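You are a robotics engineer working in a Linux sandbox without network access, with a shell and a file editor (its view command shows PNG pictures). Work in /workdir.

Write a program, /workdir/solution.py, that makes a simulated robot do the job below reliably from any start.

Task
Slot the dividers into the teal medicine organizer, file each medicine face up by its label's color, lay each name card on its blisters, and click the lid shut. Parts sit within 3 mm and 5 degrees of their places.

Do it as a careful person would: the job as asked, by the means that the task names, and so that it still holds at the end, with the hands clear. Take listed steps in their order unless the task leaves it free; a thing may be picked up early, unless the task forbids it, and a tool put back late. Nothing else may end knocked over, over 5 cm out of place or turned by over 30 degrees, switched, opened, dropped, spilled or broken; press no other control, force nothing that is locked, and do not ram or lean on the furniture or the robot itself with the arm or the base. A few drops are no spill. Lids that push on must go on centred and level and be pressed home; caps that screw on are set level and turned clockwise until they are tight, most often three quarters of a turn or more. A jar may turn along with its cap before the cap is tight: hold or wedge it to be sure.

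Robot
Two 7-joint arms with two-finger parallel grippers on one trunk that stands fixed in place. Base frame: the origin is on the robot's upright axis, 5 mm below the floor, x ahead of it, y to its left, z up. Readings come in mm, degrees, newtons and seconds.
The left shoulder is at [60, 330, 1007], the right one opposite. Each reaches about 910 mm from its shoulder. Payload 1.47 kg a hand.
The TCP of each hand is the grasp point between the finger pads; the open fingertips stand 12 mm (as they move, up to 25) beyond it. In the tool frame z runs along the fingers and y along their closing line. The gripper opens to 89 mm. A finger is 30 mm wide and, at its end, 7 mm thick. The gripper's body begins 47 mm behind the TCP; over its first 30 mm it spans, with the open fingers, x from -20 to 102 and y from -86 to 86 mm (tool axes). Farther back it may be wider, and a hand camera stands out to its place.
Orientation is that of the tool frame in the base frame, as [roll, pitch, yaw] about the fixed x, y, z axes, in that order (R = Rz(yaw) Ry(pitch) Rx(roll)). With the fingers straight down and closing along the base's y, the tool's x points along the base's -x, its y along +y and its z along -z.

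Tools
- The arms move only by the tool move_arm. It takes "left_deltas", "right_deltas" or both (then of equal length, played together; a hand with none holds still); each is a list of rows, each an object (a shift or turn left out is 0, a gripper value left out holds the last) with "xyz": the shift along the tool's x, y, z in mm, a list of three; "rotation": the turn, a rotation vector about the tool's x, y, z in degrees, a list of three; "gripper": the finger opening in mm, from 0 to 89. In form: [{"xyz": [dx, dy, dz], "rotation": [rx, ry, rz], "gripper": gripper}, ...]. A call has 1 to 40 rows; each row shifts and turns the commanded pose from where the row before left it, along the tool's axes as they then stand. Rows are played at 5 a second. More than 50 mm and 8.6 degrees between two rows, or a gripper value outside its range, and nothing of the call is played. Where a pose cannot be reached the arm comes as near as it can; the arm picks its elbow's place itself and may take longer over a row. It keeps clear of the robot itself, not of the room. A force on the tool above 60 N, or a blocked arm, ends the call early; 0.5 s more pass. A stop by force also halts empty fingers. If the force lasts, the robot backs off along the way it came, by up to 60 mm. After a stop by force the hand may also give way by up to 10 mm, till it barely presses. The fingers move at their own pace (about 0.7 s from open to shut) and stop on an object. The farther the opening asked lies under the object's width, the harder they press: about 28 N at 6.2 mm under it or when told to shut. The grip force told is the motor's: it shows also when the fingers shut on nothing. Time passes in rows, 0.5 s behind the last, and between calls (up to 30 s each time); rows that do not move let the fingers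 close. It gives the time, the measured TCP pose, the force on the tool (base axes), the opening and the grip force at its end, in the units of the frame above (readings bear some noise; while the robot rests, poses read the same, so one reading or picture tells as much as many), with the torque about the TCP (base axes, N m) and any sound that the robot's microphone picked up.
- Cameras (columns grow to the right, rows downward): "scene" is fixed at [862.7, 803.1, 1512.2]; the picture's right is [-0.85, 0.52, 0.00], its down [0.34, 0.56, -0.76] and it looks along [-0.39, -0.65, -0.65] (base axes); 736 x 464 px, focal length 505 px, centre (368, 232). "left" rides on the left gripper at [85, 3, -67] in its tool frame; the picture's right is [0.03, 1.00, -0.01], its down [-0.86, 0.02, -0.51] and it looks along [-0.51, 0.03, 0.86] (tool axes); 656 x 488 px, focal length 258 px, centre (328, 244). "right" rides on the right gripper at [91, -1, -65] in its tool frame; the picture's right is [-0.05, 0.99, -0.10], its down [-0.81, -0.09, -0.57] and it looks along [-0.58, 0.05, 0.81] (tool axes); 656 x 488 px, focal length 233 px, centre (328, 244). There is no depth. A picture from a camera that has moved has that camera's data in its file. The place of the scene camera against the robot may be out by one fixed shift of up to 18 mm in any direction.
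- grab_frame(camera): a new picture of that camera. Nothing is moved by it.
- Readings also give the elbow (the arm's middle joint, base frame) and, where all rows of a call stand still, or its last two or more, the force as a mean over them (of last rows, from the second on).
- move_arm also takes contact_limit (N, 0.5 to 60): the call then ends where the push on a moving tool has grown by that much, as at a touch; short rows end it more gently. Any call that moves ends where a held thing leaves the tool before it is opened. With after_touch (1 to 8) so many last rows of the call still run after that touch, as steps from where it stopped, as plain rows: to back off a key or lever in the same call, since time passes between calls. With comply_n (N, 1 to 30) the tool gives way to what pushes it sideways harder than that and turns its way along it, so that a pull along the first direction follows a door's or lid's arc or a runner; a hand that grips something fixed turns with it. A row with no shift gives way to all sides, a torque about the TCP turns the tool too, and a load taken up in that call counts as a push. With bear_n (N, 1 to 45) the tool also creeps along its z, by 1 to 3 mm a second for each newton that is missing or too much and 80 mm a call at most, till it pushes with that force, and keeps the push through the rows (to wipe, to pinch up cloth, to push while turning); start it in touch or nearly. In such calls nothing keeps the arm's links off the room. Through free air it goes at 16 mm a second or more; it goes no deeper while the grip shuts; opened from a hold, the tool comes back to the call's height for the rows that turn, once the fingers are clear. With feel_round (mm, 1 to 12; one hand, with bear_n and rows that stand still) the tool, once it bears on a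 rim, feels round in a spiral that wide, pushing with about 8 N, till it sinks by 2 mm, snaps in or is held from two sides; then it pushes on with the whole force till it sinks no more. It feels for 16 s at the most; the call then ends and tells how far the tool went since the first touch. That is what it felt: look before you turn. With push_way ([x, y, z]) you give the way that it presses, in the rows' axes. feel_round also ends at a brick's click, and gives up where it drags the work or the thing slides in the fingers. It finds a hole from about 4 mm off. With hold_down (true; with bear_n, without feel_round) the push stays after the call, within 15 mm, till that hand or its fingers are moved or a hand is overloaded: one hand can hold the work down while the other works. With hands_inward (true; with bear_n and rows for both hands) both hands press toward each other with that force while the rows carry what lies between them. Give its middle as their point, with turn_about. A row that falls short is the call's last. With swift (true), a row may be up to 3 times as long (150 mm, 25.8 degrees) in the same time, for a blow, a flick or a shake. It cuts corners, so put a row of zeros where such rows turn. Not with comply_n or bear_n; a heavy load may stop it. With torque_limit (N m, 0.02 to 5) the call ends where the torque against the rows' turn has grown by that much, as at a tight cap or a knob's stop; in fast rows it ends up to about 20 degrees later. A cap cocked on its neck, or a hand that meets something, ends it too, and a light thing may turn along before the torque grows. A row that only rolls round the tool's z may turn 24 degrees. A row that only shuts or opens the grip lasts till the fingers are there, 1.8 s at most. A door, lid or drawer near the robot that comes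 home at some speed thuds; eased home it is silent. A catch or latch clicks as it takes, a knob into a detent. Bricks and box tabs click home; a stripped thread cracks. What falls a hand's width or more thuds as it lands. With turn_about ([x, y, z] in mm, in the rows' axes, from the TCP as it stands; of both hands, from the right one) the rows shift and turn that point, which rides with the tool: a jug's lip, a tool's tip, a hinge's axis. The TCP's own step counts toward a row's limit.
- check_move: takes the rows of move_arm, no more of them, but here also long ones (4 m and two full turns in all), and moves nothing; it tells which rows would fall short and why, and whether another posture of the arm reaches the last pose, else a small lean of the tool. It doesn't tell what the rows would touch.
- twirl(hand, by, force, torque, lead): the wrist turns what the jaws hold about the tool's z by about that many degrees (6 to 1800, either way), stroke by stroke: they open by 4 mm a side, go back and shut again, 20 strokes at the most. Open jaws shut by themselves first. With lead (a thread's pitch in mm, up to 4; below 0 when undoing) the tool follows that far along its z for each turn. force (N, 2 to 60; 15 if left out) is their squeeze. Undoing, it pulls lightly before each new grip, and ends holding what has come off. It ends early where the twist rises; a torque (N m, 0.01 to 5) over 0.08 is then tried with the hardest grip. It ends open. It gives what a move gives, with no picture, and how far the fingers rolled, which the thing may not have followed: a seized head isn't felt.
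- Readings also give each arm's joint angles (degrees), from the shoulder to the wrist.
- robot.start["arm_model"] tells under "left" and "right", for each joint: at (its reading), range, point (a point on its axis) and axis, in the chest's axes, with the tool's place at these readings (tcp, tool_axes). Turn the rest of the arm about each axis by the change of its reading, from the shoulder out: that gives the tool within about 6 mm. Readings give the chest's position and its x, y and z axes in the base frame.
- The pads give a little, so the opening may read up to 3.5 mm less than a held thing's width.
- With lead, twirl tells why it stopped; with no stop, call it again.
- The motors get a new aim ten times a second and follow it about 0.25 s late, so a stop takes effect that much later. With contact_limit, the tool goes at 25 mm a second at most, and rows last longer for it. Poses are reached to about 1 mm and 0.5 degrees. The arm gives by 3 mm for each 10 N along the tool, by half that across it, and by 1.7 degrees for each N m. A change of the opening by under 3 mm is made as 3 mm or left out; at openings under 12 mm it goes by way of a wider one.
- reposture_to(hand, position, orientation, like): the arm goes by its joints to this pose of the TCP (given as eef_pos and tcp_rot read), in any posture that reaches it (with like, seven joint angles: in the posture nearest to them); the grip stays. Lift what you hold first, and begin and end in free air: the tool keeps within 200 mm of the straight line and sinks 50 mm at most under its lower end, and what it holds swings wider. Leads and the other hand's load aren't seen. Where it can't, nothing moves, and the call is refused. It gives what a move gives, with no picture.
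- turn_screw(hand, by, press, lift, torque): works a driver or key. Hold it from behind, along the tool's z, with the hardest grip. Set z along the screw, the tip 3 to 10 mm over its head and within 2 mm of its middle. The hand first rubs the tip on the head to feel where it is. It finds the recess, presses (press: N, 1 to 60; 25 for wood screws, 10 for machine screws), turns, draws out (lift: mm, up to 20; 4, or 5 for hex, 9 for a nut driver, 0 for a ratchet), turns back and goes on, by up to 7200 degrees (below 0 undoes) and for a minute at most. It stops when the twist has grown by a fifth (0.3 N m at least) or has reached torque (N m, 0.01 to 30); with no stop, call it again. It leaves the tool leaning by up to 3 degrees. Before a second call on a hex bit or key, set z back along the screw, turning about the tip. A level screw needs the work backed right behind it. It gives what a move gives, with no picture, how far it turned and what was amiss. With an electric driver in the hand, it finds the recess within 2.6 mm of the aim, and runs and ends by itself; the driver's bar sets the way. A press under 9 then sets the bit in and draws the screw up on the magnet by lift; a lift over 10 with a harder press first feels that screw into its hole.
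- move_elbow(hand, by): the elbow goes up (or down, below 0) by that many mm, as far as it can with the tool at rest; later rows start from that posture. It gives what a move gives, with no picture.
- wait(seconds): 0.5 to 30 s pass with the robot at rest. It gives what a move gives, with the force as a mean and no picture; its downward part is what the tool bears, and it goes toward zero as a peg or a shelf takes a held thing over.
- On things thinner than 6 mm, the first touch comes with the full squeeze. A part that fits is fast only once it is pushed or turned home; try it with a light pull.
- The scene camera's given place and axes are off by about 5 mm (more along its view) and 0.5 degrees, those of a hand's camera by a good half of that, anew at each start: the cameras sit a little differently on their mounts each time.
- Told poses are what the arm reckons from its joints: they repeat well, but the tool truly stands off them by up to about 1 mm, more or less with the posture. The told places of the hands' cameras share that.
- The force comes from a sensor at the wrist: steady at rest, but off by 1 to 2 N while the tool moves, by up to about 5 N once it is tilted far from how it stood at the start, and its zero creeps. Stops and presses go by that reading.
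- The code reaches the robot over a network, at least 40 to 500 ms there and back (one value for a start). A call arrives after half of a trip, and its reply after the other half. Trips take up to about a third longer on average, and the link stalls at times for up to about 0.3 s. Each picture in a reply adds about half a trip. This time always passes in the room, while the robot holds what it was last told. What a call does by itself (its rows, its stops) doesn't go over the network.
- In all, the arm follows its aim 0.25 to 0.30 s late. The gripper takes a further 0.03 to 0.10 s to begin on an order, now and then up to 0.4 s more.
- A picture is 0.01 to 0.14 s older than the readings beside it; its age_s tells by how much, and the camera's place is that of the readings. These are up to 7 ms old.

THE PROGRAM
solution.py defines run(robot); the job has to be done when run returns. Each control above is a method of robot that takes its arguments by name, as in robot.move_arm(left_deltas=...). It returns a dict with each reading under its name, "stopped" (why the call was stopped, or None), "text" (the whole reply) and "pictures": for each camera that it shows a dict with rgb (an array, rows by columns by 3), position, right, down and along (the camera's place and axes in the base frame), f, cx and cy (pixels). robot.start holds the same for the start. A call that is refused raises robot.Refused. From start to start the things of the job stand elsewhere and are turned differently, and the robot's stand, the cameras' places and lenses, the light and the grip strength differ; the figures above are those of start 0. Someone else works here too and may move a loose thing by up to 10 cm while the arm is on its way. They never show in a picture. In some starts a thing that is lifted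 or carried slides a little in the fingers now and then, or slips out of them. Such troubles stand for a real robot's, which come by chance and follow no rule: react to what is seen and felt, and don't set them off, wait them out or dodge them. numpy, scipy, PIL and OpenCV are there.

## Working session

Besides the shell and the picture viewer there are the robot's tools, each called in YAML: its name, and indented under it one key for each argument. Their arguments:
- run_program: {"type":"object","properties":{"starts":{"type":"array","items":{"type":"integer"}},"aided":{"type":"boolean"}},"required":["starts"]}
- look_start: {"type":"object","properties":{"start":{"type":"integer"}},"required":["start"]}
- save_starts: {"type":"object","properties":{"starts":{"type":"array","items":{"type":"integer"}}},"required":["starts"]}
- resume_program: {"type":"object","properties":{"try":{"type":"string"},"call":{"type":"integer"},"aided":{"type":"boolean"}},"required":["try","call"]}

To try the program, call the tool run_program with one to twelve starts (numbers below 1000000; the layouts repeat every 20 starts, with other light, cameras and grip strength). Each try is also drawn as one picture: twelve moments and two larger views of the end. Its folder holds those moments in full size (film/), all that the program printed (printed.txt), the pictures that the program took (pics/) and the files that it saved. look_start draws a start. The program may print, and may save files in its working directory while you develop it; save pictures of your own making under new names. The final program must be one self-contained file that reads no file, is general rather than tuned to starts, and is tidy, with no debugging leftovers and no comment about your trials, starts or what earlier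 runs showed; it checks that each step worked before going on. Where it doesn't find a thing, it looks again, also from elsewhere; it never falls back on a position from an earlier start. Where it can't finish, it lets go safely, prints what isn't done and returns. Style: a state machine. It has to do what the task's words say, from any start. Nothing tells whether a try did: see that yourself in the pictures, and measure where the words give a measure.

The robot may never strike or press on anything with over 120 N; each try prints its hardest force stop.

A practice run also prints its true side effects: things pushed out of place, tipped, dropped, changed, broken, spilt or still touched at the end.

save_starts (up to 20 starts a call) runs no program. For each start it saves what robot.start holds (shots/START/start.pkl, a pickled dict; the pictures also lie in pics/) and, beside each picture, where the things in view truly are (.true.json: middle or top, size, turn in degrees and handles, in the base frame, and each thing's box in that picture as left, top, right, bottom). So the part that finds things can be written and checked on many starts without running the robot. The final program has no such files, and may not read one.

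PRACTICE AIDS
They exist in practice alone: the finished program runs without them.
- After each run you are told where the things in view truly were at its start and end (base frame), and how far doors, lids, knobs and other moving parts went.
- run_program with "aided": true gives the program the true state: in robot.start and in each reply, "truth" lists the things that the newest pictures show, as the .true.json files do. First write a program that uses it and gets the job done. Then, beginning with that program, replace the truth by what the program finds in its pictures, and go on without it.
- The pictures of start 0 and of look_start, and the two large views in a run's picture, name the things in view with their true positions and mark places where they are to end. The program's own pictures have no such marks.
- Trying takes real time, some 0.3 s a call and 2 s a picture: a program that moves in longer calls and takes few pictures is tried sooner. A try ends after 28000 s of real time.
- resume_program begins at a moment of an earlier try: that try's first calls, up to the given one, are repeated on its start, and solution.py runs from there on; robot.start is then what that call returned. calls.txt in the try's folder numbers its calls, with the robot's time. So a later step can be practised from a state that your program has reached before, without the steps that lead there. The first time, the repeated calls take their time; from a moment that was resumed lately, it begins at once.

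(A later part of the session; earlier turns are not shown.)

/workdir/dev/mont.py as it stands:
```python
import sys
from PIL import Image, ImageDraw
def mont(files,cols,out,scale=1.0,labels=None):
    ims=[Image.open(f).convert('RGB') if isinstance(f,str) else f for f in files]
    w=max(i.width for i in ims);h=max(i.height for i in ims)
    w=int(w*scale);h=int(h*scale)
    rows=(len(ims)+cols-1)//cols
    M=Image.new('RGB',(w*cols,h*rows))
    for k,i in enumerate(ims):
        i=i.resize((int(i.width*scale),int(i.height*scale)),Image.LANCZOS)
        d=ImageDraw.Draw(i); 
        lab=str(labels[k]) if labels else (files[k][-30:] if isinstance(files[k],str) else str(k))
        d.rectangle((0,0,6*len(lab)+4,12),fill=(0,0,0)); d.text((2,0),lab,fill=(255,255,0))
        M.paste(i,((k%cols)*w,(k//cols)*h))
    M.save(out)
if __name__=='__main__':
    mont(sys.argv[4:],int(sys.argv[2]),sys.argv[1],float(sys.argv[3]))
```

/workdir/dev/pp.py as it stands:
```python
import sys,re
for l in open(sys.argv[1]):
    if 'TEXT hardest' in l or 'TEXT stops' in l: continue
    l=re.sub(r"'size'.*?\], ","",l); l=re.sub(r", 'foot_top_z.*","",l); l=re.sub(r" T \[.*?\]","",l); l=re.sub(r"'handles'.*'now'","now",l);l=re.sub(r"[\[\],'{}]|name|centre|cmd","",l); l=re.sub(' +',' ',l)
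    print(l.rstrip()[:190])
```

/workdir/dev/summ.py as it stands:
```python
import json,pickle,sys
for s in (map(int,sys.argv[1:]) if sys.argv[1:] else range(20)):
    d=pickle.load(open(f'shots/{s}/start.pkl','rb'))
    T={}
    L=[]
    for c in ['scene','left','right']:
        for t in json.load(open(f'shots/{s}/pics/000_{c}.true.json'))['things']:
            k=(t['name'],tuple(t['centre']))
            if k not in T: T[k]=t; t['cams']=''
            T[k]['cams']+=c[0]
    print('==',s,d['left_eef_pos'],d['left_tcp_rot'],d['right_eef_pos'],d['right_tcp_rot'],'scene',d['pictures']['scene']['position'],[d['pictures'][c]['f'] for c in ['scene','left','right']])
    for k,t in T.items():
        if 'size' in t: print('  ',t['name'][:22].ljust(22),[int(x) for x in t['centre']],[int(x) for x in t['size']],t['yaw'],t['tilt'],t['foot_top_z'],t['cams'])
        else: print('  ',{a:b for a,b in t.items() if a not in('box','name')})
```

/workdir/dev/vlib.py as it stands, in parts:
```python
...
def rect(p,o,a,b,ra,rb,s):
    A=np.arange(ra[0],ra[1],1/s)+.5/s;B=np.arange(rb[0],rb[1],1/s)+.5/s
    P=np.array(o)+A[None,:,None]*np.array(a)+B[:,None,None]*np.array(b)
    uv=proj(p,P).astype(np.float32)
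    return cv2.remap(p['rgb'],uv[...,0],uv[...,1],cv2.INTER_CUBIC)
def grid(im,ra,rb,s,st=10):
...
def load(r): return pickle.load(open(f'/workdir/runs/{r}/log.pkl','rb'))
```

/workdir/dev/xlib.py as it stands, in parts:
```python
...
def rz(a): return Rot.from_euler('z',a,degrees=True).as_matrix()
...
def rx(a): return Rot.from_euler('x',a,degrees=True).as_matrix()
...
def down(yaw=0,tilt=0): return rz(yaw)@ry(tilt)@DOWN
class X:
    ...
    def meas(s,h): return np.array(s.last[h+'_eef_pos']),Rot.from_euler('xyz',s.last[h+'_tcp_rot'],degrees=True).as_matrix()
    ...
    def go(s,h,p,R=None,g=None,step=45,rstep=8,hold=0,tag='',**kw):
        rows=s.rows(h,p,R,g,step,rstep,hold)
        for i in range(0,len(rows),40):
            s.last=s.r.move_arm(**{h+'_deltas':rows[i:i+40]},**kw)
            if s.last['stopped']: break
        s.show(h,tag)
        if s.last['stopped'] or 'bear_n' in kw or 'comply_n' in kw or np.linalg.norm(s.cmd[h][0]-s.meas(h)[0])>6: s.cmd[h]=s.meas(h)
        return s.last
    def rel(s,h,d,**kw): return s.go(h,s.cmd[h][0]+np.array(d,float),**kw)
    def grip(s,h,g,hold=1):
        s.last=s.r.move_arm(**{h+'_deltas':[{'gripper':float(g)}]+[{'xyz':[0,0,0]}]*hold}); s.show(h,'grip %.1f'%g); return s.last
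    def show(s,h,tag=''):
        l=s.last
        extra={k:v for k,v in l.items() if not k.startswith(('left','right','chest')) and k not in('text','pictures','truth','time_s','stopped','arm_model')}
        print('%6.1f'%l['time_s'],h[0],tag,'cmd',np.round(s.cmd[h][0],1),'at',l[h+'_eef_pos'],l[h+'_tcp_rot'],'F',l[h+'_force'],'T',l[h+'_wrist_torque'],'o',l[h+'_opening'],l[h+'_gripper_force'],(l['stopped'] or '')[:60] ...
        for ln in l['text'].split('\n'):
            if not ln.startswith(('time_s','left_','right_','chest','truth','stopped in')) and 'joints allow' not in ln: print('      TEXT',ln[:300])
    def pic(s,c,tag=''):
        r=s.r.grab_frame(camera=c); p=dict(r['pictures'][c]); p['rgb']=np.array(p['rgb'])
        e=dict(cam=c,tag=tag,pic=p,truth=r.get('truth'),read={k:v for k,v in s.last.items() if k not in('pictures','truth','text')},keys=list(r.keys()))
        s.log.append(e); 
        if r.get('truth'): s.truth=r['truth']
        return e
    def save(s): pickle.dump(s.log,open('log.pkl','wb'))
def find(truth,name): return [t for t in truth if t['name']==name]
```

```bash
cd /workdir && python3 dev/pp.py runs/005_start4/printed.txt | grep -n -E "grip|truth|TEXT|stop" | head -48
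```

```text
3: truth : pink blister bundle : 442.0 237.0 837.0 yaw: -144.0 tilt: 0
6: 7.6 l grip 0.0 442. 237. 854. at 441.5 236.4 853.7 -180.0 0.0 125.9 F 0.0 -0.1 -0.1 o 47.9 22.8
9: truth : teal medicine organizer : 419.0 71.0 847.0 yaw: -91.0 tilt: 0
11: 14.0 l 380.7 -4.3 853. at 380.5 -5.5 884.0 -179.7 0.1 178.9 F 0.0 0.2 -0.6 o 47.9 23.4 stopped in row 7 (left hand): the force on the tool changed
12: 15.0 l grip 51.0 380.5 -5.5 884. at 380.4 -4.6 884.0 -179.7 0.1 178.9 F -0.1 0.3 -0.2 o 50.8 0.0
13: truth : pink blister bundle : 379.0 -3.0 841.0 yaw: -93.0 tilt: 0
15: truth : pink blister bundle : 379.0 -3.0 841.0 yaw: -93.0 tilt: 0
17: truth : cold and cough carton : 585.0 207.0 838.0 yaw: -93.0 tilt: 0
20: 23.0 l grip 0.0 588.4 205.8 867.8 at 586.6 206.5 862.1 179.8 0.8 177.0 F -1.0 0.5 7.1 o 66.3 4.1 stopped in row 1 (left hand): the held thing left the tool;
21: 24.2 l 588.4 205.8 927.8 at 586.5 207.5 900.5 179.8 0.3 177.2 F 0.2 0.2 0.5 o 0.0 16.2 stopped in row 3 (left hand): the held thing left the tool;
23: truth : teal medicine organizer : 522.0 133.0 847.0 yaw: -92.0 tilt: 0
25: 30.1 l 561.6 207.7 853. at 562.3 207.3 855.1 179.8 0.0 177.9 F -0.2 0.0 0.6 o 0.0 17.0 stopped in row 11 (left hand): the force on the tool changed
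26: 31.5 l grip 57.0 562.3 207.3 855.1 at 561.4 207.5 854.9 179.8 0.0 178.0 F -0.1 -0.3 -0.1 o 56.4 0.0
27: truth : cold and cough carton : 619.0 195.0 838.0 yaw: -92.0 tilt: 0
29: truth : cold and cough carton : 619.0 195.0 838.0 yaw: -92.0 tilt: 0
31: truth : green blister bundle : 547.0 374.0 837.0 yaw: -7.0 tilt: 0
34: 40.0 l grip 40.0 547. 374. 854. at 546.1 374.7 853.3 -179.9 -0.1 -97.0 F -0.2 0.0 0.0 o 47.9 22.3
37: truth : teal medicine organizer : 523.0 139.0 847.0 yaw: -91.0 tilt: 0
39: 48.0 l 486. 139.6 853. at 485.8 139.6 857.6 -179.8 0.0 179.1 F -0.1 0.0 0.3 o 47.9 22.7 stopped in row 11 (left hand): the force on the tool changed
40: 49.0 l grip 51.0 485.8 139.6 857.6 at 485.5 140.6 857.4 -179.8 0.0 179.1 F -0.1 -0.3 -0.3 o 50.8 0.1
41: truth : green blister bundle : 486.0 139.0 841.0 yaw: -91.0 tilt: 0
43: truth : green blister bundle : 486.0 139.0 841.0 yaw: -91.0 tilt: 0
46: truth : allergy relief card : 462.0 -188.0 841.0 yaw: -101.0 tilt: 0
49: 59.8 r grip 0.0 462. -188. 861. at 461.4 -188.1 860.9 -180.0 -0.2 79.1 F -0.4 0.0 0.6 o 24.8 23.0
51: truth : allergy relief card : 461.0 -188.0 897.0 yaw: -101.0 tilt: 1
53: 64.7 r 484.7 63.7 853. at 484.5 63.8 902.3 -179.9 0.1 89.0 F -0.4 -0.2 0.2 o 24.8 22.8 stopped in row 5 (right hand): the force on the tool changed
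54: 65.8 r grip 44.0 484.5 63.8 902.3 at 484.5 63.8 902.3 -179.9 0.0 89.0 F -0.4 -0.2 0.1 o 43.9 0.1
56: truth : allergy relief card : 484.0 65.0 879.0 yaw: -91.0 tilt: 7
58: truth : gas relief card : 489.0 151.0 868.0 yaw: -90.0 tilt: 7
61: 74.5 r grip 35.0 489. 151. 888. at 488.4 150.5 888.8 180.0 -0.1 90.1 F -0.1 0.0 0.6 o 38.0 6.6 stopped in row 3 (right hand): the held thing left the tool;
62: 75.5 r 489. 151. 938. at 488.4 150.2 910.4 180.0 -0.1 90.1 F 0.0 -0.3 -0.1 o 34.3 0.2 stopped in row 2 (right hand): the held thing left the tool;
63: truth : gas relief card : 486.0 151.0 868.0 yaw: -98.0 tilt: 7
65: 78.4 r 486. 139.6 853. at 485.8 139.7 890.9 -179.9 0.0 89.1 F -0.4 0.0 -0.5 o 34.6 0.1 stopped in row 7 (right hand): the force on the tool changed
66: 79.6 r grip 44.0 485.8 139.7 890.9 at 486.1 140.2 892.4 -180.0 -0.2 89.1 F -0.5 -0.1 0.3 o 43.9 0.1
68: truth : gas relief card : 469.0 155.0 849.0 yaw: -93.0 tilt: 76
70: truth : cramp relief card : 481.0 -6.0 827.0 yaw: -97.0 tilt: 0
73: 89.9 r grip 36.0 481. -6. 847. at 481.6 -6.4 851.7 -179.9 -0.1 83.0 F -0.4 0.6 5.1 o 36.0 0.4
75: truth : cramp relief card : 481.0 -7.0 827.0 yaw: -97.0 tilt: 0
78: 98.3 r grip 44.0 487.3 215.6 853. at 487.7 215.6 855.0 -179.9 -0.1 88.7 F -0.3 -0.6 0.5 o 41.9 0.0
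80: truth : cramp relief card : 481.0 -7.0 827.0 yaw: -97.0 tilt: 0
82: TEXT heard: thud
85: TEXT left hand out of reach approached as far as the arm can: row 3 (row 3: joint 1 at its end (1 is at the shoulder); short by 35.0 mm and 0.0 degrees)
88: truth None
90: truth None
92: truth None
94: truth None
96: truth None
98: truth None
```

```bash
cd /workdir && cat > dev/g2.py <<'E'
from vlib import *
ims=[];lab=[]
for r in ('005_start4','005_start19'):
    for i,e in enumerate(load(r)):
        if e['cam']=='right' and e['read']['right_gripper_force']>1:
            ims.append(Image.fromarray(e['pic']['rgb']).crop((200,200,460,440)).resize((520,480),Image.LANCZOS)); lab.append(f"{r} {i} o={e['read']['right_opening']} f={e['read']['right_gripper_force']}")
mont(ims,4,'/workdir/tmp/a.png',0.9,lab)
E
cd dev; python3 g2.py; cd ..; grep -h -A1 "held thing" runs/005_start19/printed.txt | head -3 | cut -c 150-500;  python3 -c "
import pickle
for e in pickle.load(open('runs/005_start19/log.pkl','rb')):
    if e['read']['stopped']: print(e['read']['stopped'][:400])
" | sort | uniq | cut -c 15- | sort | uniq
```

```text
n row 2 (right hand): the held thing left the tool;


 11 (left hand): the arm was blocked (forearm on something outside); the commanded pose is now the measured one
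 2 (right hand): the held thing left the tool; the commanded pose is now the measured one
 3 (right hand): the held thing left the tool; the commanded pose is now the measured one
```

View /workdir/tmp/a.png

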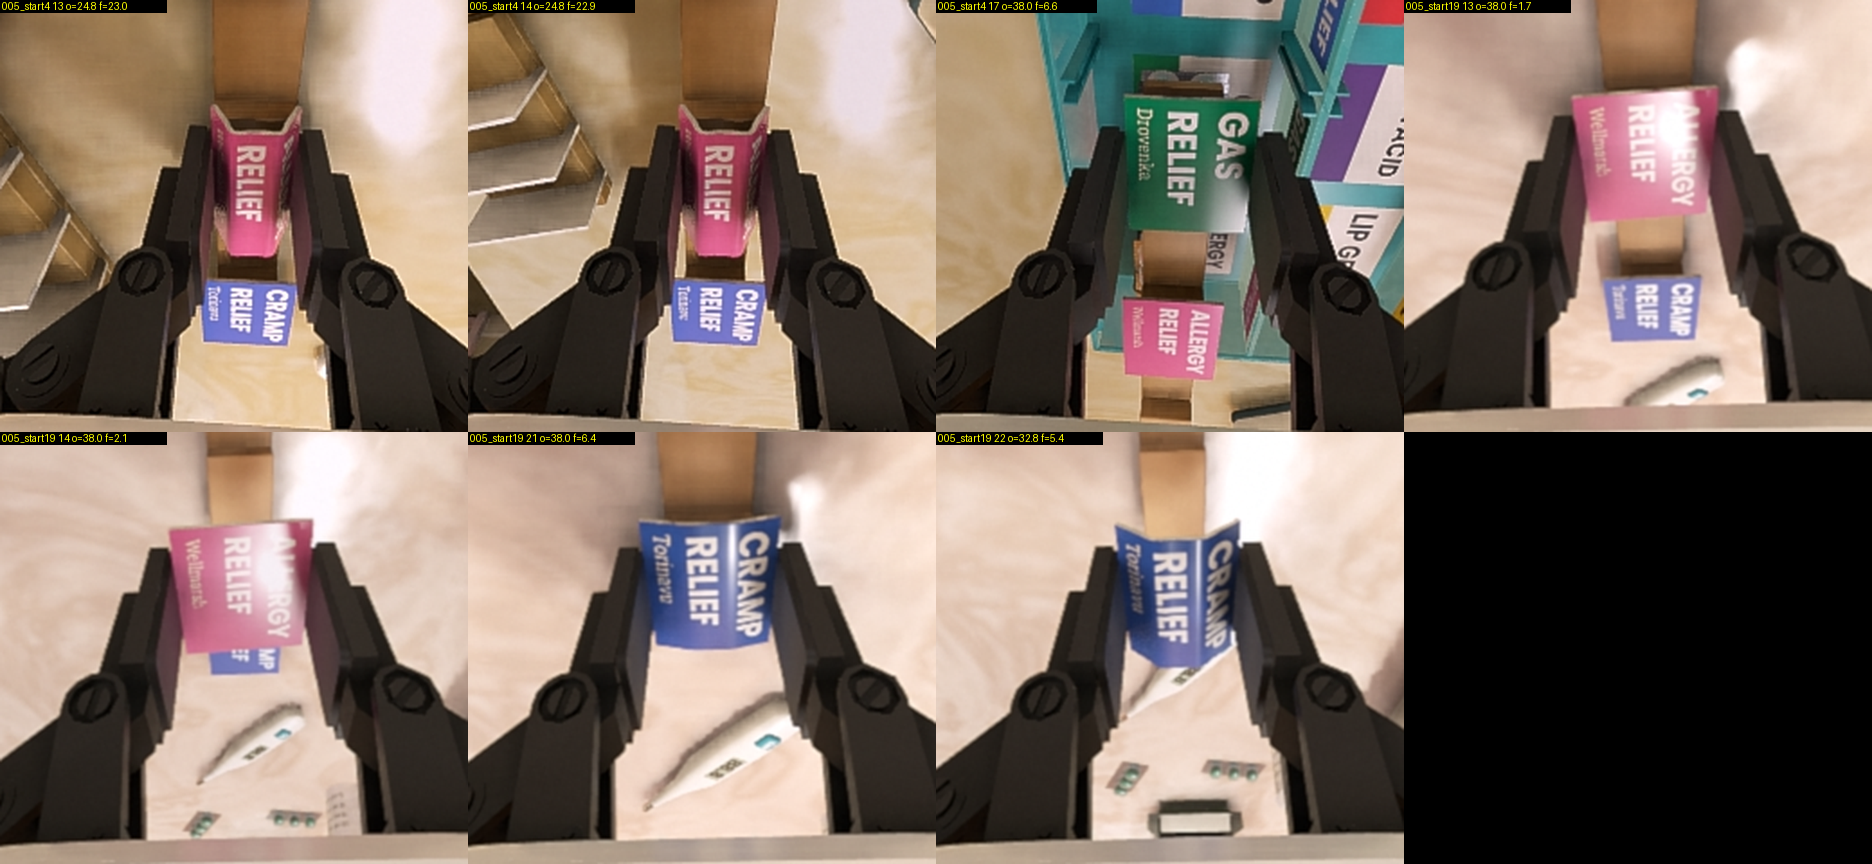

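```bash
cd /workdir
python3 - <<'E'
import pickle,numpy as np
for r in ['004_start9','005_start4']:
  last=None
  for e in pickle.load(open(f'runs/{r}/log.pkl','rb'))[::2]:
    h=e['cam']
    if h=='scene': continue
    R=e['read']; p=np.array(R[h+'_eef_pos']); s=np.array([60,330 if h=='left' else -330])
    if last is not None and np.linalg.norm(p-last)<20: continue
    last=p
    az=np.degrees(np.arctan2(*(p[:2]-s)[::-1]))
    print(h[0],p.round().astype(int),np.round(R[h+'_tcp_rot']).astype(int),'az %.0f'%az,np.round(R[h+'_joint angles']).astype(int),np.round(R[h+'_elbow']).astype(int))
for s in range(20):
    d=pickle.load(open(f'shots/{s}/start.pkl','rb')); print(s,np.round(d['left_joint angles']).astype(int),np.round(d['right_joint angles']).astype(int))
E
```

```text
r [431 -10 984] [-180    0 -177] az 41 [  65    4  -25  110    2   67 -143] [ 108 -279 1296]
r [470  -8 898] [-180    0 -177] az 38 [  60   15  -24  111    7   55 -150] [ 139 -234 1277]
r [468  31 898] [-180    0 -177] az 41 [  64   20  -24  105    9   57 -148] [ 144 -211 1267]
r [432 -48 898] [ 180   20 -177] az 37 [  66   -4  -25  139  -27   32 -121] [  91 -317 1303]
r [459  -7 923] [-180    0 -137] az 39 [  -7   16   50  111  -14   59 -174] [ 177 -304 1280]
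r [410 -11 923] [-180    0  -97] az 42 [ -30   71  104  114  -67   94 -175] [ 322 -422 1114]
r [340 -14 904] [ 180   35 -177] az 48 [-43  44 111 146 -84  72 -68] [ 232 -425 1231]
r [ 330 -430  973] [-180    0 -180] az -20 [-102   97  133  140  -59  122 -135] [  39 -627 1005]
l [430  -9 983] [-180    0 -177] az -42 [  53    6  -11  108    1   67 -135] [ 116  273 1294]
l [470  -8 898] [-180    0 -177] az -39 [  53   16  -15  109    5   56 -141] [ 149  234 1274]
l [468  30 897] [-180    0 -177] az -36 [  50   12  -14  115    4   54 -143] [ 140  255 1284]
l [433 -47 897] [ 180   20 -177] az -45 [  64    9  -14  122  -22   39 -111] [ 115  248 1288]
l [460  -8 922] [ 180    0 -137] az -40 [  60   14  -21  109    5   59 -100] [ 135  239 1280]
l [411 -10 922] [180   0 -97] az -44 [ 41   6   3 117   0  57 -52] [ 121  272 1293]
l [340 -14 902] [-180   35 -177] az -51 [-43  20 110 140 -69  57 -66] [ 157  353 1288]
l [330 350 972] [ 180    0 -180] az 4 [-101   84  132  145  -51  107 -127] [  45  620 1071]
r [ 384 -172  913] [-180    0 -172] az 26 [ -63   78  114  137  -65   97 -110] [ 231 -560 1087]
r [ 384 -173  873] [-180    0 -172] az 26 [ -64   80  108  141  -70   93 -109] [ 229 -566 1074]
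r [395 -50 918] [-180    0 -177] az 40 [-40  69 106 123 -64  91 -96] [ 300 -462 1124]
l [442 236 906] [-180    0  126] az -14 [ 104  -62  -73  133  -58   82 -176] [ 168  562 1160]
l [380  -5 884] [-180    0  179] az -46 [ 148  -38  -93  123  -44   63 -103] [ 243  383 1236]
l [566 211 906] [-180    0  176] az -13 [ 128  -48  -96  107  -50   75 -138] [ 236  474 1199]
l [561 208 855] [180   0 178] az -14 [ 129  -50 -101  111  -54   68 -133] [ 246  477 1187]
l [532 302 905] [-180    0 -101] az -3 [106 -31 -95 120 -35  62 -72] [ 153  462 1257]
l [486 141 857] [-180    0  179] az -24 [ 128  -44  -96  123  -50   63 -122] [ 229  459 1215]
r [ 461 -188  906] [-180    0   79] az 19 [ 34  -4 -15 132  -1  52 -59] [  92 -324 1303]
r [ 477 -104  906] [180   0  79] az 28 [ 37   5  -9 122   1  53 -52] [ 126 -290 1294]
r [488 150 910] [180   0  90] az 48 [ 49  38  -2  74   1  69 -42] [ 205 -164 1208]
r [ 446 -271  907] [-180    0   79] az 9 [ 25 -11 -16 139  -4  52 -67] [  59 -346 1304]
r [481  -6 899] [180   0  83] az 38 [ 42  16  -4 109   1  56 -46] [ 159 -247 1275]
l [461 140 880] [-180    0  179] az -25 [ 127  -72  -79  124  -69   88 -108] [ 266  519 1108]
l [410 140 988] [-180    0  179] az -28 [ 124  -67  -62  124  -56   98 -106] [ 243  521 1143]
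0 [-42 -27  28 122  12  83 161] [  39  -10   -1   98    0   92 -141]
1 [  90  -44  -54  107  -35  101 -142] [  49  -14  -11   97   -2   97 -142]
2 [  69  -37  -39  124  -22   87 -143] [   7    5   23   89   -2   87 -150]
3 [  52  -35  -27  118  -15   94 -152] [  40   -6    2  108    0   78 -138]
4 [  47  -35  -15  116   -8   97 -146] [  52  -18  -14  113   -4   84 -141]
5 [-85 -27  56  98  22  97 150] [  37   -8    3  101    0   87 -140]
6 [  65  -26  -25  117  -11   87 -138] [  57  -19  -18  103   -6   95 -141]
7 [  36   -7    6  108    1   79 -139] [  74  -54  -44  121  -35  101 -143]
8 [  38  -26  -18  118   -8   88 -157] [  54  -17  -16  100   -5   96 -142]
9 [  50  -16  -12  101   -3   94 -142] [  62  -28  -23  114  -11   92 -139]
10 [  88  -46  -44  113  -31  101 -132] [ 112  -22  -48  100  -16   94 -115]
11 [  64  -30  -24  110  -12   98 -139] [  56  -18  -18  103   -5   94 -141]
12 [  30  -28  -12  124   -6   83 -160] [-48 -15  10 112   3  83 142]
13 [  31  -29  -14  123   -7   86 -160] [  57  -22  -19  114   -7   87 -140]
14 [  71  -41  -28  118  -18   98 -134] [  50  -16  -12  102   -3   93 -142]
15 [-46 -44  30 122  20  98 160] [  44  -14   -6  112   -1   82 -141]
16 [  39  -28   -8  109   -4   99 -149] [  92  -30  -53  113  -24   87 -136]
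17 [  60  -38  -22  120  -14   96 -140] [  29    4    7   90    0   86 -144]
18 [  94  -34  -50  105  -26   98 -135] [  93  -28  -55  114  -23   84 -136]
19 [  40  -32  -10  119   -5   94 -149] [  56  -21  -18  113   -6   86 -140]
```

```bash
cd /workdir && cat >> dev/xlib.py <<'E'
import builtins
_f=open('log.txt','w') if __name__!='xlib' else None
def print(*a,**k): builtins.print(*a,**k,file=_f,flush=True)
def wrap(a,m=360): return (a+m/2)%m-m/2
def az(h,p): return np.degrees(np.arctan2(p[1]-(330 if h=='left' else -330),p[0]-60))
def lean(R):
    z=R[:,2]; ax=np.cross([0,0,-1],z); n=np.linalg.norm(ax)
    rv=ax/n*np.arctan2(n,-z[2]) if n>1e-9 else np.zeros(3)
    Q=Rot.from_rotvec(-rv).as_matrix()@R
    return rv,np.degrees(np.arctan2(-Q[1,0],-Q[0,0]))
def travel(x,h,p,R,g=None):
    s=1 if h=='left' else -1; p0,R0=x.cmd[h]; p=np.array(p,float)
    l0,y0=lean(R0); l1,y1=lean(R); j=x.last[h+'_joint angles'][6]+180
    t0=j+wrap(s*(y0-az(h,p0))-j); t1=(s*(y1-az(h,p)))%360
    n=int(max(np.linalg.norm(p-p0)/45,abs(az(h,p)+s*t1-az(h,p0)-s*t0)/7,np.degrees(np.linalg.norm(l1-l0))/7))+1
    rows=[]
    for i in range(1,n+1):
        f=i/n; q=p0+(p-p0)*f
        rows+=x.rows(h,q,Rot.from_rotvec(l0+(l1-l0)*f).as_matrix()@down(az(h,q)+s*(t0+(t1-t0)*f)),g,49,8.5)
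    for i in range(0,len(rows),40):
        x.last=x.r.move_arm(**{h+'_deltas':rows[i:i+40]})
        if x.last['stopped']: break
    x.show(h,'travel tw %.0f>%.0f %s'%(t0,t1,x.last[h+'_joint angles']))
    if x.last['stopped'] or np.linalg.norm(x.cmd[h][0]-x.meas(h)[0])>6: raise RuntimeError('short')
E
cat > dev/e4.py <<'E'
def run(robot):
    x=X(robot); T=robot.start['truth']
    def thing(n,cam='scene'):
        e=x.pic(cam); r=find(e['truth'],n)
        if not r: r=find(x.pic('scene')['truth'],n)
        print('   truth',r[0] if r else None); return r[0] if r else find(T,n)[0]
    o=find(T,'teal medicine organizer')[0]; z0=o['foot_top_z'][0]
    def O(a,b,z): return np.array([*(np.array(o['centre'])+rz(o['yaw']+90)@[a,b,0])[:2],z0+z])
    try:
        if o['centre'][0]<440:
            travel(x,'right',[400,-330,1120],down(-90))
            travel(x,'left',[400,200,1120],down(90))
            x.last=robot.move_elbow(hand='left',by=100); x.show('left','elbow %s'%x.last['left_joint angles']); x.cmd['left']=x.meas('left')
            travel(x,'right',[400,-30,1200],rx(55)@down(-90)@rz(180))
            for yw,g in [(0,89),(0,40),(0,0),(90,0),(180,0),(270,40)]:
                travel(x,'left',[400,200,1120],down(yw),g); x.grip('left',g); x.pic('right','shape')
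            travel(x,'right',[400,-330,1120],down(-90))
        travel(x,'left',[350,400,1080],down(90))
        h='right'
        t=find(T,'allergy relief card')[0]; n=t['name']
        travel(x,h,[*t['centre'][:2],z0+230],down(t['yaw']),g=46)
        x.go(h,[*t['centre'][:2],z0+65]); t=thing(n,h)
        x.go(h,[*t['centre'][:2],z0+65],down(t['yaw']))
        x.go(h,[*t['centre'][:2],t['centre'][2]+24-4],step=15)
        for g in (39,38.6,38.3,38.0,37.8,37.6,37.6,37.6,37.4,37.2,37.0,36.7):
            x.grip(h,g,3)
            if x.last[h+'_gripper_force']>3: break
            x.grip(h,42,0)
        x.grip(h,44); x.rel(h,[0,0,100]); travel(x,h,[350,-400,1050],down(-90))
        h='left'
        t=find(T,'antacid tub')[0]; n=t['name']
        travel(x,h,[*t['centre'][:2],z0+230],down(90),g=50)
        x.go(h,[*t['centre'][:2],z0+70]); t=thing(n,h)
        x.go(h,[*t['centre'][:2],z0+70])
        x.go(h,[*t['centre'][:2],z0+35],step=15)
        for g in (39,38.6,38.3,38.0,37.8,37.6,37.6,37.6,37.4,37.2,37.0,36.7,36,35,34):
            x.grip(h,g,3); x.grip(h,42.5,0)
        x.grip(h,46); x.rel(h,[0,0,200])
        travel(x,h,O(-20,0,230),down(o['yaw']+90),g=0); x.go(h,O(-20,0,75)); o=thing('teal medicine organizer',h); x.go(h,O(-20,0,230))
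        def lid(a,r,off,v=0):
            a=np.radians(a); return O(77+-r*np.cos(a)+off*np.sin(a),v,43+r*np.sin(a)+off*np.cos(a))
        R=down(o['yaw']+90); tip=np.array([15,0,25])
        x.go(h,O(195,0,230)); x.go(h,O(195,0,185),contact_limit=3)
        for a in (118,110,100,90,80,65,50,35,20,8):
            x.go(h,lid(a,153,3)-R@tip-[0,0,8*(a>85)] if a>85 else lid(a,143,3)-R@tip,step=5,contact_limit=10,tag='lid %d'%a); e=x.pic(h)
            print([(t['centre'],t.get('now'),t.get('tilt')) for t in e['truth'] if 'organizer' in t['name']])
        x.go(h,O(-62,0,85))
        for f in (2,6,12,20,30,42):
            x.go(h,O(-62,0,50),step=1,contact_limit=f,tag='press %d'%f); thing('teal medicine organizer lid',h); x.rel(h,[0,0,4])
        x.rel(h,[-50,0,100]);thing('teal medicine organizer lid',h)
    finally: x.save()
E
cat dev/xlib.py dev/e4.py > solution.py
```

```text
(no output)
```

run_program:
  starts: [19,8]
  aided: true

```text
start 19: the program ran to its end; ended at 200 s after 135 calls; force stops 0; side effects: none; picture: runs/006_start19/film.png
truly, at the start (base frame, mm): teal medicine organizer middle [436.0, 56.0, 847.0], turned -90.0 degrees; white divider middle [431.0, -143.0, 849.0], turned 81.0 degrees; white divider middle [426.0, -175.0, 849.0], turned 81.0 degrees; white divider middle [421.0, -207.0, 849.0], turned 81.0 degrees; white divider middle [416.0, -238.0, 849.0], turned 81.0 degrees; cold and cough carton middle [378.0, 314.0, 838.0], turned -82.0 degrees; antacid tub middle [516.0, 337.0, 842.0], turned -6.0 degrees; lip gel pot middle [526.0, 269.0, 838.0], turned -85.0 degrees; blue blister bundle middle [416.0, 465.0, 836.0], turned 81.0 degrees; cramp relief card middle [610.0, -257.0, 839.0], turned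 -76.0 degrees; green blister bundle middle [603.0, 422.0, 836.0], turned -109.0 degrees; gas relief card middle [567.0, -87.0, 839.0], turned -76.0 degrees; pink blister bundle middle [389.0, 232.0, 836.0], turned -173.0 degrees; allergy relief card middle [588.0, -172.0, 839.0], turned -76.0 degrees; divider holder middle [424.0, -191.0, 833.0], turned -99.0 degrees; teal medicine organizer lid middle [556.0, 56.0, 937.0], turned to 122.0 degrees (shut 0.0, open 122.0)
truly, at the end (base frame, mm): teal medicine organizer middle [437.0, 55.0, 847.0], turned -90.0 degrees; white divider middle [431.0, -143.0, 849.0], turned 81.0 degrees; white divider middle [426.0, -175.0, 849.0], turned 81.0 degrees; white divider middle [421.0, -207.0, 849.0], turned 81.0 degrees; white divider middle [416.0, -238.0, 849.0], turned 81.0 degrees; cold and cough carton middle [378.0, 314.0, 838.0], turned -82.0 degrees; antacid tub middle [517.0, 337.0, 842.0], turned -7.0 degrees; lip gel pot middle [526.0, 269.0, 838.0], turned -85.0 degrees; blue blister bundle middle [416.0, 465.0, 836.0], turned 81.0 degrees; cramp relief card middle [610.0, -257.0, 839.0], turned -76.0 degrees; green blister bundle middle [603.0, 422.0, 836.0], turned -109.0 degrees; gas relief card middle [567.0, -87.0, 839.0], turned -76.0 degrees; pink blister bundle middle [389.0, 232.0, 836.0], turned -173.0 degrees; allergy relief card middle [588.0, -172.0, 839.0], turned -76.0 degrees; teal medicine organizer lid middle [433.0, 55.0, 869.0], turned to -0.0 degrees (shut 0.0, open 122.0); divider holder middle [424.0, -191.0, 833.0], turned -99.0 degrees
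truly, parts that move: teal medicine organizer lid turns from 0 (shut) to 122 (open) degrees: 122 at the start, -0 to 122 on the way, -0 at the end; scale tare button slides from 0 (shut) to 2 (open) mm: -0 at the start, -0 to -0 on the way, -0 at the end; print key slides from 0 (shut) to 2 (open) mm: -0 at the start, -0 to -0 on the way, -0 at the end; left drawer slides from 0 (shut) to 340 (open) mm: 0 at the start, 0 to 0 on the way, 0 at the end

start 8: the program ran to its end; ended at 179 s after 117 calls; force stops 0; side effects: none; picture: runs/006_start8/film.png
truly, at the start (base frame, mm): teal medicine organizer middle [475.0, 32.0, 845.0], turned -87.0 degrees; white divider middle [402.0, -124.0, 847.0], turned 95.0 degrees; white divider middle [405.0, -155.0, 847.0], turned 95.0 degrees; white divider middle [407.0, -187.0, 847.0], turned 95.0 degrees; white divider middle [404.0, -237.0, 842.0], turned 94.0 degrees; cold and cough carton middle [444.0, 213.0, 836.0], turned -169.0 degrees; antacid tub middle [374.0, 282.0, 840.0], turned 11.0 degrees; lip gel pot middle [530.0, 372.0, 836.0], turned 127.0 degrees; blue blister bundle middle [470.0, 322.0, 834.0], turned -76.0 degrees; cramp relief card middle [555.0, -295.0, 839.0], turned -85.0 degrees; green blister bundle middle [547.0, 205.0, 834.0], turned 146.0 degrees; gas relief card middle [539.0, -124.0, 839.0], turned -85.0 degrees; pink blister bundle middle [397.0, 386.0, 834.0], turned 164.0 degrees; allergy relief card middle [547.0, -209.0, 839.0], turned -85.0 degrees; teal medicine organizer lid middle [595.0, 37.0, 935.0], turned to 122.0 degrees (shut 0.0, open 122.0); divider holder middle [406.0, -171.0, 831.0], turned -85.0 degrees
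truly, at the end (base frame, mm): teal medicine organizer middle [472.0, 32.0, 845.0], turned -87.0 degrees; white divider middle [402.0, -124.0, 847.0], turned 95.0 degrees; white divider middle [405.0, -155.0, 847.0], turned 95.0 degrees; white divider middle [407.0, -187.0, 847.0], turned 95.0 degrees; white divider middle [404.0, -237.0, 842.0], turned 94.0 degrees; cold and cough carton middle [444.0, 213.0, 836.0], turned -169.0 degrees; antacid tub middle [374.0, 282.0, 840.0], turned 11.0 degrees; lip gel pot middle [530.0, 372.0, 836.0], turned 127.0 degrees; blue blister bundle middle [470.0, 322.0, 834.0], turned -76.0 degrees; cramp relief card middle [555.0, -295.0, 839.0], turned -85.0 degrees; green blister bundle middle [547.0, 205.0, 834.0], turned 146.0 degrees; gas relief card middle [539.0, -124.0, 839.0], turned -85.0 degrees; pink blister bundle middle [397.0, 386.0, 834.0], turned 164.0 degrees; allergy relief card middle [547.0, -209.0, 839.0], turned -85.0 degrees; teal medicine organizer lid middle [468.0, 32.0, 868.0], turned to -0.0 degrees (shut 0.0, open 122.0); divider holder middle [406.0, -171.0, 831.0], turned -85.0 degrees
truly, parts that move: teal medicine organizer lid turns from 0 (shut) to 122 (open) degrees: 122 at the start, -0 to 122 on the way, -0 at the end; print key slides from 0 (shut) to 2 (open) mm: -0 at the start, -0 to -0 on the way, -0 at the end; scale tare button slides from 0 (shut) to 2 (open) mm: -0 at the start, -0 to -0 on the way, -0 at the end
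```

```bash
cd /workdir; for s in 19 8; do echo; echo S$s; grep " grip 3" runs/006_start$s/log.txt | awk '{printf "%s %s>%s/%s; ", $2,$4,$(NF-1),$NF}'; echo; python3 dev/pp.py runs/006_start$s/log.txt | sed -n '/lid 118/,$p' | grep -v " l [0-9]" | cut -c1-150; done; grep -E "travel|elbow" runs/006_start19/log.txt | cut -c1-90
```

```text
S19
r 39.0>39.2/0.2; r 38.6>38.4/0.1; r 38.3>38.4/0.0; r 38.0>38.4/0.0; r 37.8>38.0/1.8; r 37.6>38.0/0.1; r 37.6>38.0/0.1; r 37.6>38.0/0.1; r 37.4>38.0/2.5; r 37.2>38.0/3.1; l 39.0>38.8/0.1; l 38.6>38.8/0.0; l 38.3>38.0/0.0; l 38.0>38.0/0.1; l 37.8>38.0/0.1; l 37.6>38.0/0.1; l 37.6>38.0/0.0; l 37.6>38.0/0.1; l 37.4>37.6/2.2; l 37.2>37.6/0.0; l 37.0>37.6/2.6; l 36.7>37.6/2.5; l 36.0>37.6/17.9; l 35.0>37.6/18.5; l 34.0>37.6/18.0; 
 149.3 l lid 118 602.5 56. 1019.7 at 602.0 55.0 1019.2 179.9 0.1 179.9 F 0.0 0.2 -0.2 o 0.0 21.9
(436.0 56.0 847.0 None 0) (549.0 56.0 941.0 115.9 None)
 151.1 l lid 110 583.1 56. 1028.7 at 582.6 54.9 1028.4 179.9 0.1 179.8 F -0.1 0.3 -0.3 o 0.0 21.1
(435.0 56.0 847.0 None 0) (539.0 56.0 945.0 108.6 None)
 153.0 l lid 100 557.5 56. 1036.2 at 556.8 55.0 1035.0 179.9 0.1 179.8 F -0.1 0.4 -0.3 o 0.0 20.7
(435.0 56.0 847.0 None 0) (527.0 56.0 948.0 99.5 None)
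 155.0 l lid 90 531. 56. 1039. at 530.5 55.3 1038.1 179.9 0.1 179.8 F -0.2 0.4 -0.5 o 0.0 21.0
(435.0 56.0 847.0 None 0) (514.0 56.0 950.0 90.1 None)
 157.0 l lid 80 506.1 56. 1035.3 at 505.7 55.3 1034.4 179.9 0.1 179.9 F -0.2 0.4 -0.3 o 0.0 21.0
(435.0 56.0 847.0 None 0) (500.0 56.0 949.0 80.3 None)
 159.3 l lid 65 470.3 56. 1024.9 at 469.6 55.7 1024.4 179.9 0.2 179.8 F -0.2 0.5 -0.3 o 0.0 20.9
(436.0 56.0 847.0 None 0) (432.0 56.0 874.0 3.0 None)
 161.8 l lid 50 438.4 56. 1005.5 at 437.1 55.7 1005.1 179.9 0.1 179.8 F -0.1 0.3 -0.1 o 0.0 20.9
(436.0 56.0 847.0 None 0) (432.0 56.0 874.0 3.0 None)
 164.2 l lid 35 412.6 56. 978.5 at 412.2 55.9 978.4 179.9 0.2 179.8 F -0.1 0.3 -0.1 o 0.0 20.3
(436.0 56.0 847.0 None 0) (432.0 56.0 874.0 3.0 None)
 166.6 l lid 20 394.7 56. 945.7 at 394.6 55.9 944.9 179.9 0.1 179.8 F -0.3 0.5 -0.2 o 0.0 20.7
(436.0 56.0 847.0 None 0) (432.0 56.0 874.0 3.0 None)
 168.5 l lid 8 386.8 56. 916.9 at 387.2 56.1 916.5 179.9 0.1 179.8 F -0.1 0.5 -0.2 o 0.0 21.5
(436.0 56.0 847.0 None 0) (432.0 56.0 874.0 3.0 None)
 172.3 l press 2 374. 56. 876. at 374.2 56.6 902.5 179.9 0.1 179.9 F -0.1 0.0 0.9 o 0.0 22.5 stopped in row 11 (left hand): the force on the tool chan
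 truth : teal medicine organizer lid : 432.0 56.0 873.0 now: 2.7 shut_open: 0.0 122.0
 175.6 l press 6 374. 56. 876. at 374.4 56.1 902.4 179.9 0.1 179.9 F -0.4 0.5 1.1 o 0.0 21.6 stopped in row 9 (left hand): the force on the tool chang
 truth : teal medicine organizer lid : 432.0 56.0 873.0 now: 2.7 shut_open: 0.0 122.0
 179.8 l press 12 374. 56. 876. at 374.9 55.9 902.1 179.9 0.1 179.9 F -0.7 1.0 2.5 o 0.0 22.1 stopped in row 13 (left hand): the force on the tool cha
 truth : teal medicine organizer lid : 432.0 56.0 873.0 now: 2.6 shut_open: 0.0 122.0
 184.5 l press 20 374. 56. 876. at 375.8 55.5 902.1 179.9 0.1 179.8 F -0.7 1.3 3.6 o 0.0 21.8 stopped in row 16 (left hand): the force on the tool cha
 truth : teal medicine organizer lid : 434.0 55.0 873.0 now: 2.6 shut_open: 0.0 122.0
 191.3 l press 30 374. 56. 876. at 374.1 56.0 895.1 180.0 0.2 179.8 F -1.4 1.3 2.0 o 0.0 21.4 stopped in row 26 (left hand): the force on the tool cha
 TEXT heard: click
 truth : teal medicine organizer lid : 434.0 55.0 869.0 now: -0.0 shut_open: 0.0 122.0
 197.7 l press 42 374. 56. 876. at 374.5 54.9 894.9 -179.9 0.3 179.9 F -11.2 10.8 37.8 o 0.0 22.3
 truth : teal medicine organizer lid : 436.0 54.0 869.0 now: -0.0 shut_open: 0.0 122.0
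 truth : teal medicine organizer lid : 433.0 55.0 869.0 now: -0.0 shut_open: 0.0 122.0

S8
r 39.0>39.1/0.0; r 38.6>38.4/0.1; r 38.3>38.4/0.0; r 38.0>38.4/0.1; r 37.8>38.0/1.4; r 37.6>38.0/0.1; r 37.6>38.0/0.1; r 37.6>38.0/0.1; r 37.4>38.0/1.4; r 37.2>38.0/2.3; r 37.0>38.0/2.5; r 36.7>38.0/2.3; l 39.0>38.9/0.0; l 38.6>38.9/0.2; l 38.3>38.0/0.0; l 38.0>38.0/0.1; l 37.8>38.0/0.0; l 37.6>38.0/0.1; l 37.6>38.0/0.1; l 37.6>38.0/0.0; l 37.4>37.3/0.5; l 37.2>37.3/0.2; l 37.0>37.3/0.0; l 36.7>37.3/1.2; l 36.0>37.3/2.0; l 35.0>37.3/4.0; l 34.0>37.3/5.6; 
 127.2 l lid 118 641.2 40.7 1017.7 at 640.4 40.7 1017.4 -179.9 0.1 -177.1 F 0.2 -0.2 -0.1 o 0.0 15.3
(474.0 32.0 845.0 None 0) (587.0 37.0 940.0 115.8 None)
 129.0 l lid 110 621.9 39.7 1026.7 at 621.1 40.0 1026.0 -179.9 0.1 -177.1 F 0.3 -0.4 0.2 o 0.0 15.6
(474.0 32.0 845.0 None 0) (578.0 37.0 944.0 108.6 None)
 131.0 l lid 100 596.4 38.4 1034.2 at 595.3 38.9 1033.8 -179.9 0.1 -177.1 F 0.3 -0.3 0.0 o 0.0 15.1
(474.0 32.0 845.0 None 0) (565.0 36.0 947.0 99.3 None)
 133.0 l lid 90 569.9 37. 1037. at 568.5 37.0 1036.5 -179.9 0.1 -177.1 F 0.2 -0.4 -0.1 o 0.0 15.2
(474.0 32.0 845.0 None 0) (552.0 36.0 948.0 89.8 None)
 135.0 l lid 80 545. 35.7 1033.3 at 544.5 36.0 1032.8 -179.9 0.1 -177.1 F 0.2 -0.1 -0.1 o 0.0 15.6
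(474.0 32.0 845.0 None 0) (538.0 35.0 947.0 80.2 None)
 137.3 l lid 65 509.2 33.8 1022.9 at 508.4 33.9 1022.7 -179.9 0.1 -177.1 F 0.3 -0.3 0.0 o 0.0 16.1
(474.0 32.0 845.0 None 0) (471.0 32.0 872.0 3.0 None)
 139.9 l lid 50 477.4 32.1 1003.5 at 476.0 31.9 1003.4 -179.9 0.1 -177.1 F 0.1 -0.2 -0.1 o 0.0 16.0
(474.0 32.0 845.0 None 0) (471.0 32.0 872.0 3.0 None)
 142.3 l lid 35 451.6 30.8 976.5 at 450.6 30.9 976.3 -179.9 0.1 -177.1 F 0.3 -0.1 0.1 o 0.0 15.6
(474.0 32.0 845.0 None 0) (471.0 32.0 872.0 3.0 None)
 144.7 l lid 20 433.7 29.8 943.7 at 433.1 30.1 943.4 -179.9 0.1 -177.1 F 0.2 -0.2 0.2 o 0.0 15.4
(474.0 32.0 845.0 None 0) (471.0 32.0 872.0 3.0 None)
 146.7 l lid 8 425.9 29.4 914.9 at 425.6 29.3 914.6 -179.9 0.1 -177.1 F 0.1 -0.4 0.0 o 0.0 15.0
(474.0 32.0 845.0 None 0) (471.0 32.0 872.0 3.0 None)
 150.4 l press 2 413.1 28.8 874. at 412.8 28.7 900.9 -179.9 0.1 -177.1 F 0.6 -0.4 1.0 o 0.0 14.8 stopped in row 11 (left hand): the force on the tool 
 truth : teal medicine organizer lid : 471.0 32.0 872.0 now: 2.7 shut_open: 0.0 122.0
 153.7 l press 6 413.1 28.8 874. at 413.4 28.4 900.8 -179.9 0.1 -177.1 F 0.4 -0.2 1.5 o 0.0 14.6 stopped in row 9 (left hand): the force on the tool c
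 truth : teal medicine organizer lid : 471.0 32.0 872.0 now: 2.7 shut_open: 0.0 122.0
 157.9 l press 12 413.1 28.8 874. at 414.0 28.7 900.4 -179.9 0.1 -177.1 F 0.0 0.5 3.3 o 0.0 15.1 stopped in row 13 (left hand): the force on the tool 
 truth : teal medicine organizer lid : 472.0 32.0 871.0 now: 2.6 shut_open: 0.0 122.0
 164.0 l press 20 413.1 28.8 874. at 413.4 28.6 893.5 -179.7 0.2 -177.1 F 0.2 -0.1 1.3 o 0.0 14.9 stopped in row 23 (left hand): the force on the tool
 TEXT heard: click
 truth : teal medicine organizer lid : 474.0 31.0 868.0 now: -0.0 shut_open: 0.0 122.0
 169.9 l press 30 413.1 28.8 874. at 415.1 27.5 893.7 -179.6 0.2 -177.0 F -0.3 0.3 2.1 o 0.0 15.1 stopped in row 21 (left hand): the force on the tool
 truth : teal medicine organizer lid : 476.0 29.0 868.0 now: -0.0 shut_open: 0.0 122.0
 176.3 l press 42 413.1 28.8 874. at 415.6 27.5 893.3 -179.2 0.5 -177.1 F -8.8 7.8 34.8 o 0.0 15.1
 truth : teal medicine organizer lid : 476.0 29.0 868.0 now: -0.0 shut_open: 0.0 122.0
 truth : teal medicine organizer lid : 468.0 32.0 868.0 now: -0.0 shut_open: 0.0 122.0
   3.2 r travel tw 34>90 [28.6, -28.1, -20.8, 116.3, -9.4, 90.1, -79.9] cmd [ 400. -330. 1
   6.5 l travel tw 25>111 [21.1, -21.1, -0.4, 112.8, 0.2, 88.4, -69.1] cmd [ 400.  200. 11
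   7.4 l elbow [21.2, -21.2, -0.4, 112.9, 0.2, 88.3, -69.2] cmd [ 400.  200. 1120.] at [39
  13.3 r travel tw 90>311 [11.9, -23.3, 5.5, 119.4, 57.2, 72.9, 94.8] cmd [ 400.  -30. 120
  16.5 l travel tw 111>21 [35.9, -21.7, -11.5, 112.8, -4.2, 88.4, -154.9] cmd [ 400.  200.
  18.9 l travel tw 21>21 [35.8, -21.6, -11.4, 112.8, -4.2, 88.4, -154.7] cmd [ 400.  200. 
  21.3 l travel tw 21>21 [35.8, -21.6, -11.4, 112.8, -4.2, 88.4, -154.7] cmd [ 400.  200. 
  25.7 l travel tw 21>111 [21.0, -21.1, 0.1, 112.8, -0.1, 88.3, -68.9] cmd [ 400.  200. 11
  30.1 l travel tw 111>201 [6.4, -21.5, 11.4, 112.6, 3.9, 88.6, 16.9] cmd [ 400.  200. 112
  34.5 l travel tw 201>291 [-9.2, -23.4, 23.0, 112.6, 8.9, 89.2, 102.0] cmd [ 400.  200. 1
  41.5 r travel tw 311>90 [28.4, -27.9, -20.7, 116.2, -9.4, 90.2, -80.1] cmd [ 400. -330. 
  47.4 l travel tw 291>76 [23.2, -40.1, -24.6, 128.9, -15.7, 88.3, -85.9] cmd [ 350.  400.
  50.0 r travel tw 90>93 [32.8, 15.5, -19.6, 83.6, 5.2, 81.9, -90.9] cmd [ 588. -172. 1056
  85.5 r travel tw 93>76 [20.8, -39.9, -24.6, 134.0, -15.5, 83.7, -86.5] cmd [ 350. -400. 
  87.7 l travel tw 76>89 [30.5, -5.5, -29.8, 107.3, -3.1, 77.4, -88.6] cmd [ 516.  337. 10
 140.3 l travel tw 89>38 [52.1, -6.0, -13.4, 108.7, -1.9, 77.2, -141.0] cmd [ 416.   56. 1
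```

```bash
cd /workdir
cat > dev/g3.py <<'E'
from vlib import *
ims=[]
for e in load('006_start19'):
    if e['tag']!='shape': continue
    r=e['read']; p=np.array(r['left_eef_pos']); R=Rot.from_euler('xyz',r['left_tcp_rot'],degrees=True).as_matrix()
    c=R.T@(e['pic']['position']-p); print(c.round(),r['left_opening'])
    a=R[:,0] if abs(c[1])>abs(c[0]) else R[:,1]
    ims.append(Image.fromarray(grid(rect(e['pic'],p,a,R[:,2],(-120,130),(-230,40),2.6),(-120,130),(-230,40),2.6,20)))
mont(ims,3,'/workdir/tmp/a.png',1)
E
cd dev; python3 g3.py
```

```text
[  -2. -329.  -48.] 88.8
[  -2. -329.  -48.] 40.4
[  -2. -329.  -48.] 0.0
[329.  -2. -50.] 0.0
[  4. 329. -50.] 0.0
[-329.    3.  -48.] 40.0
```

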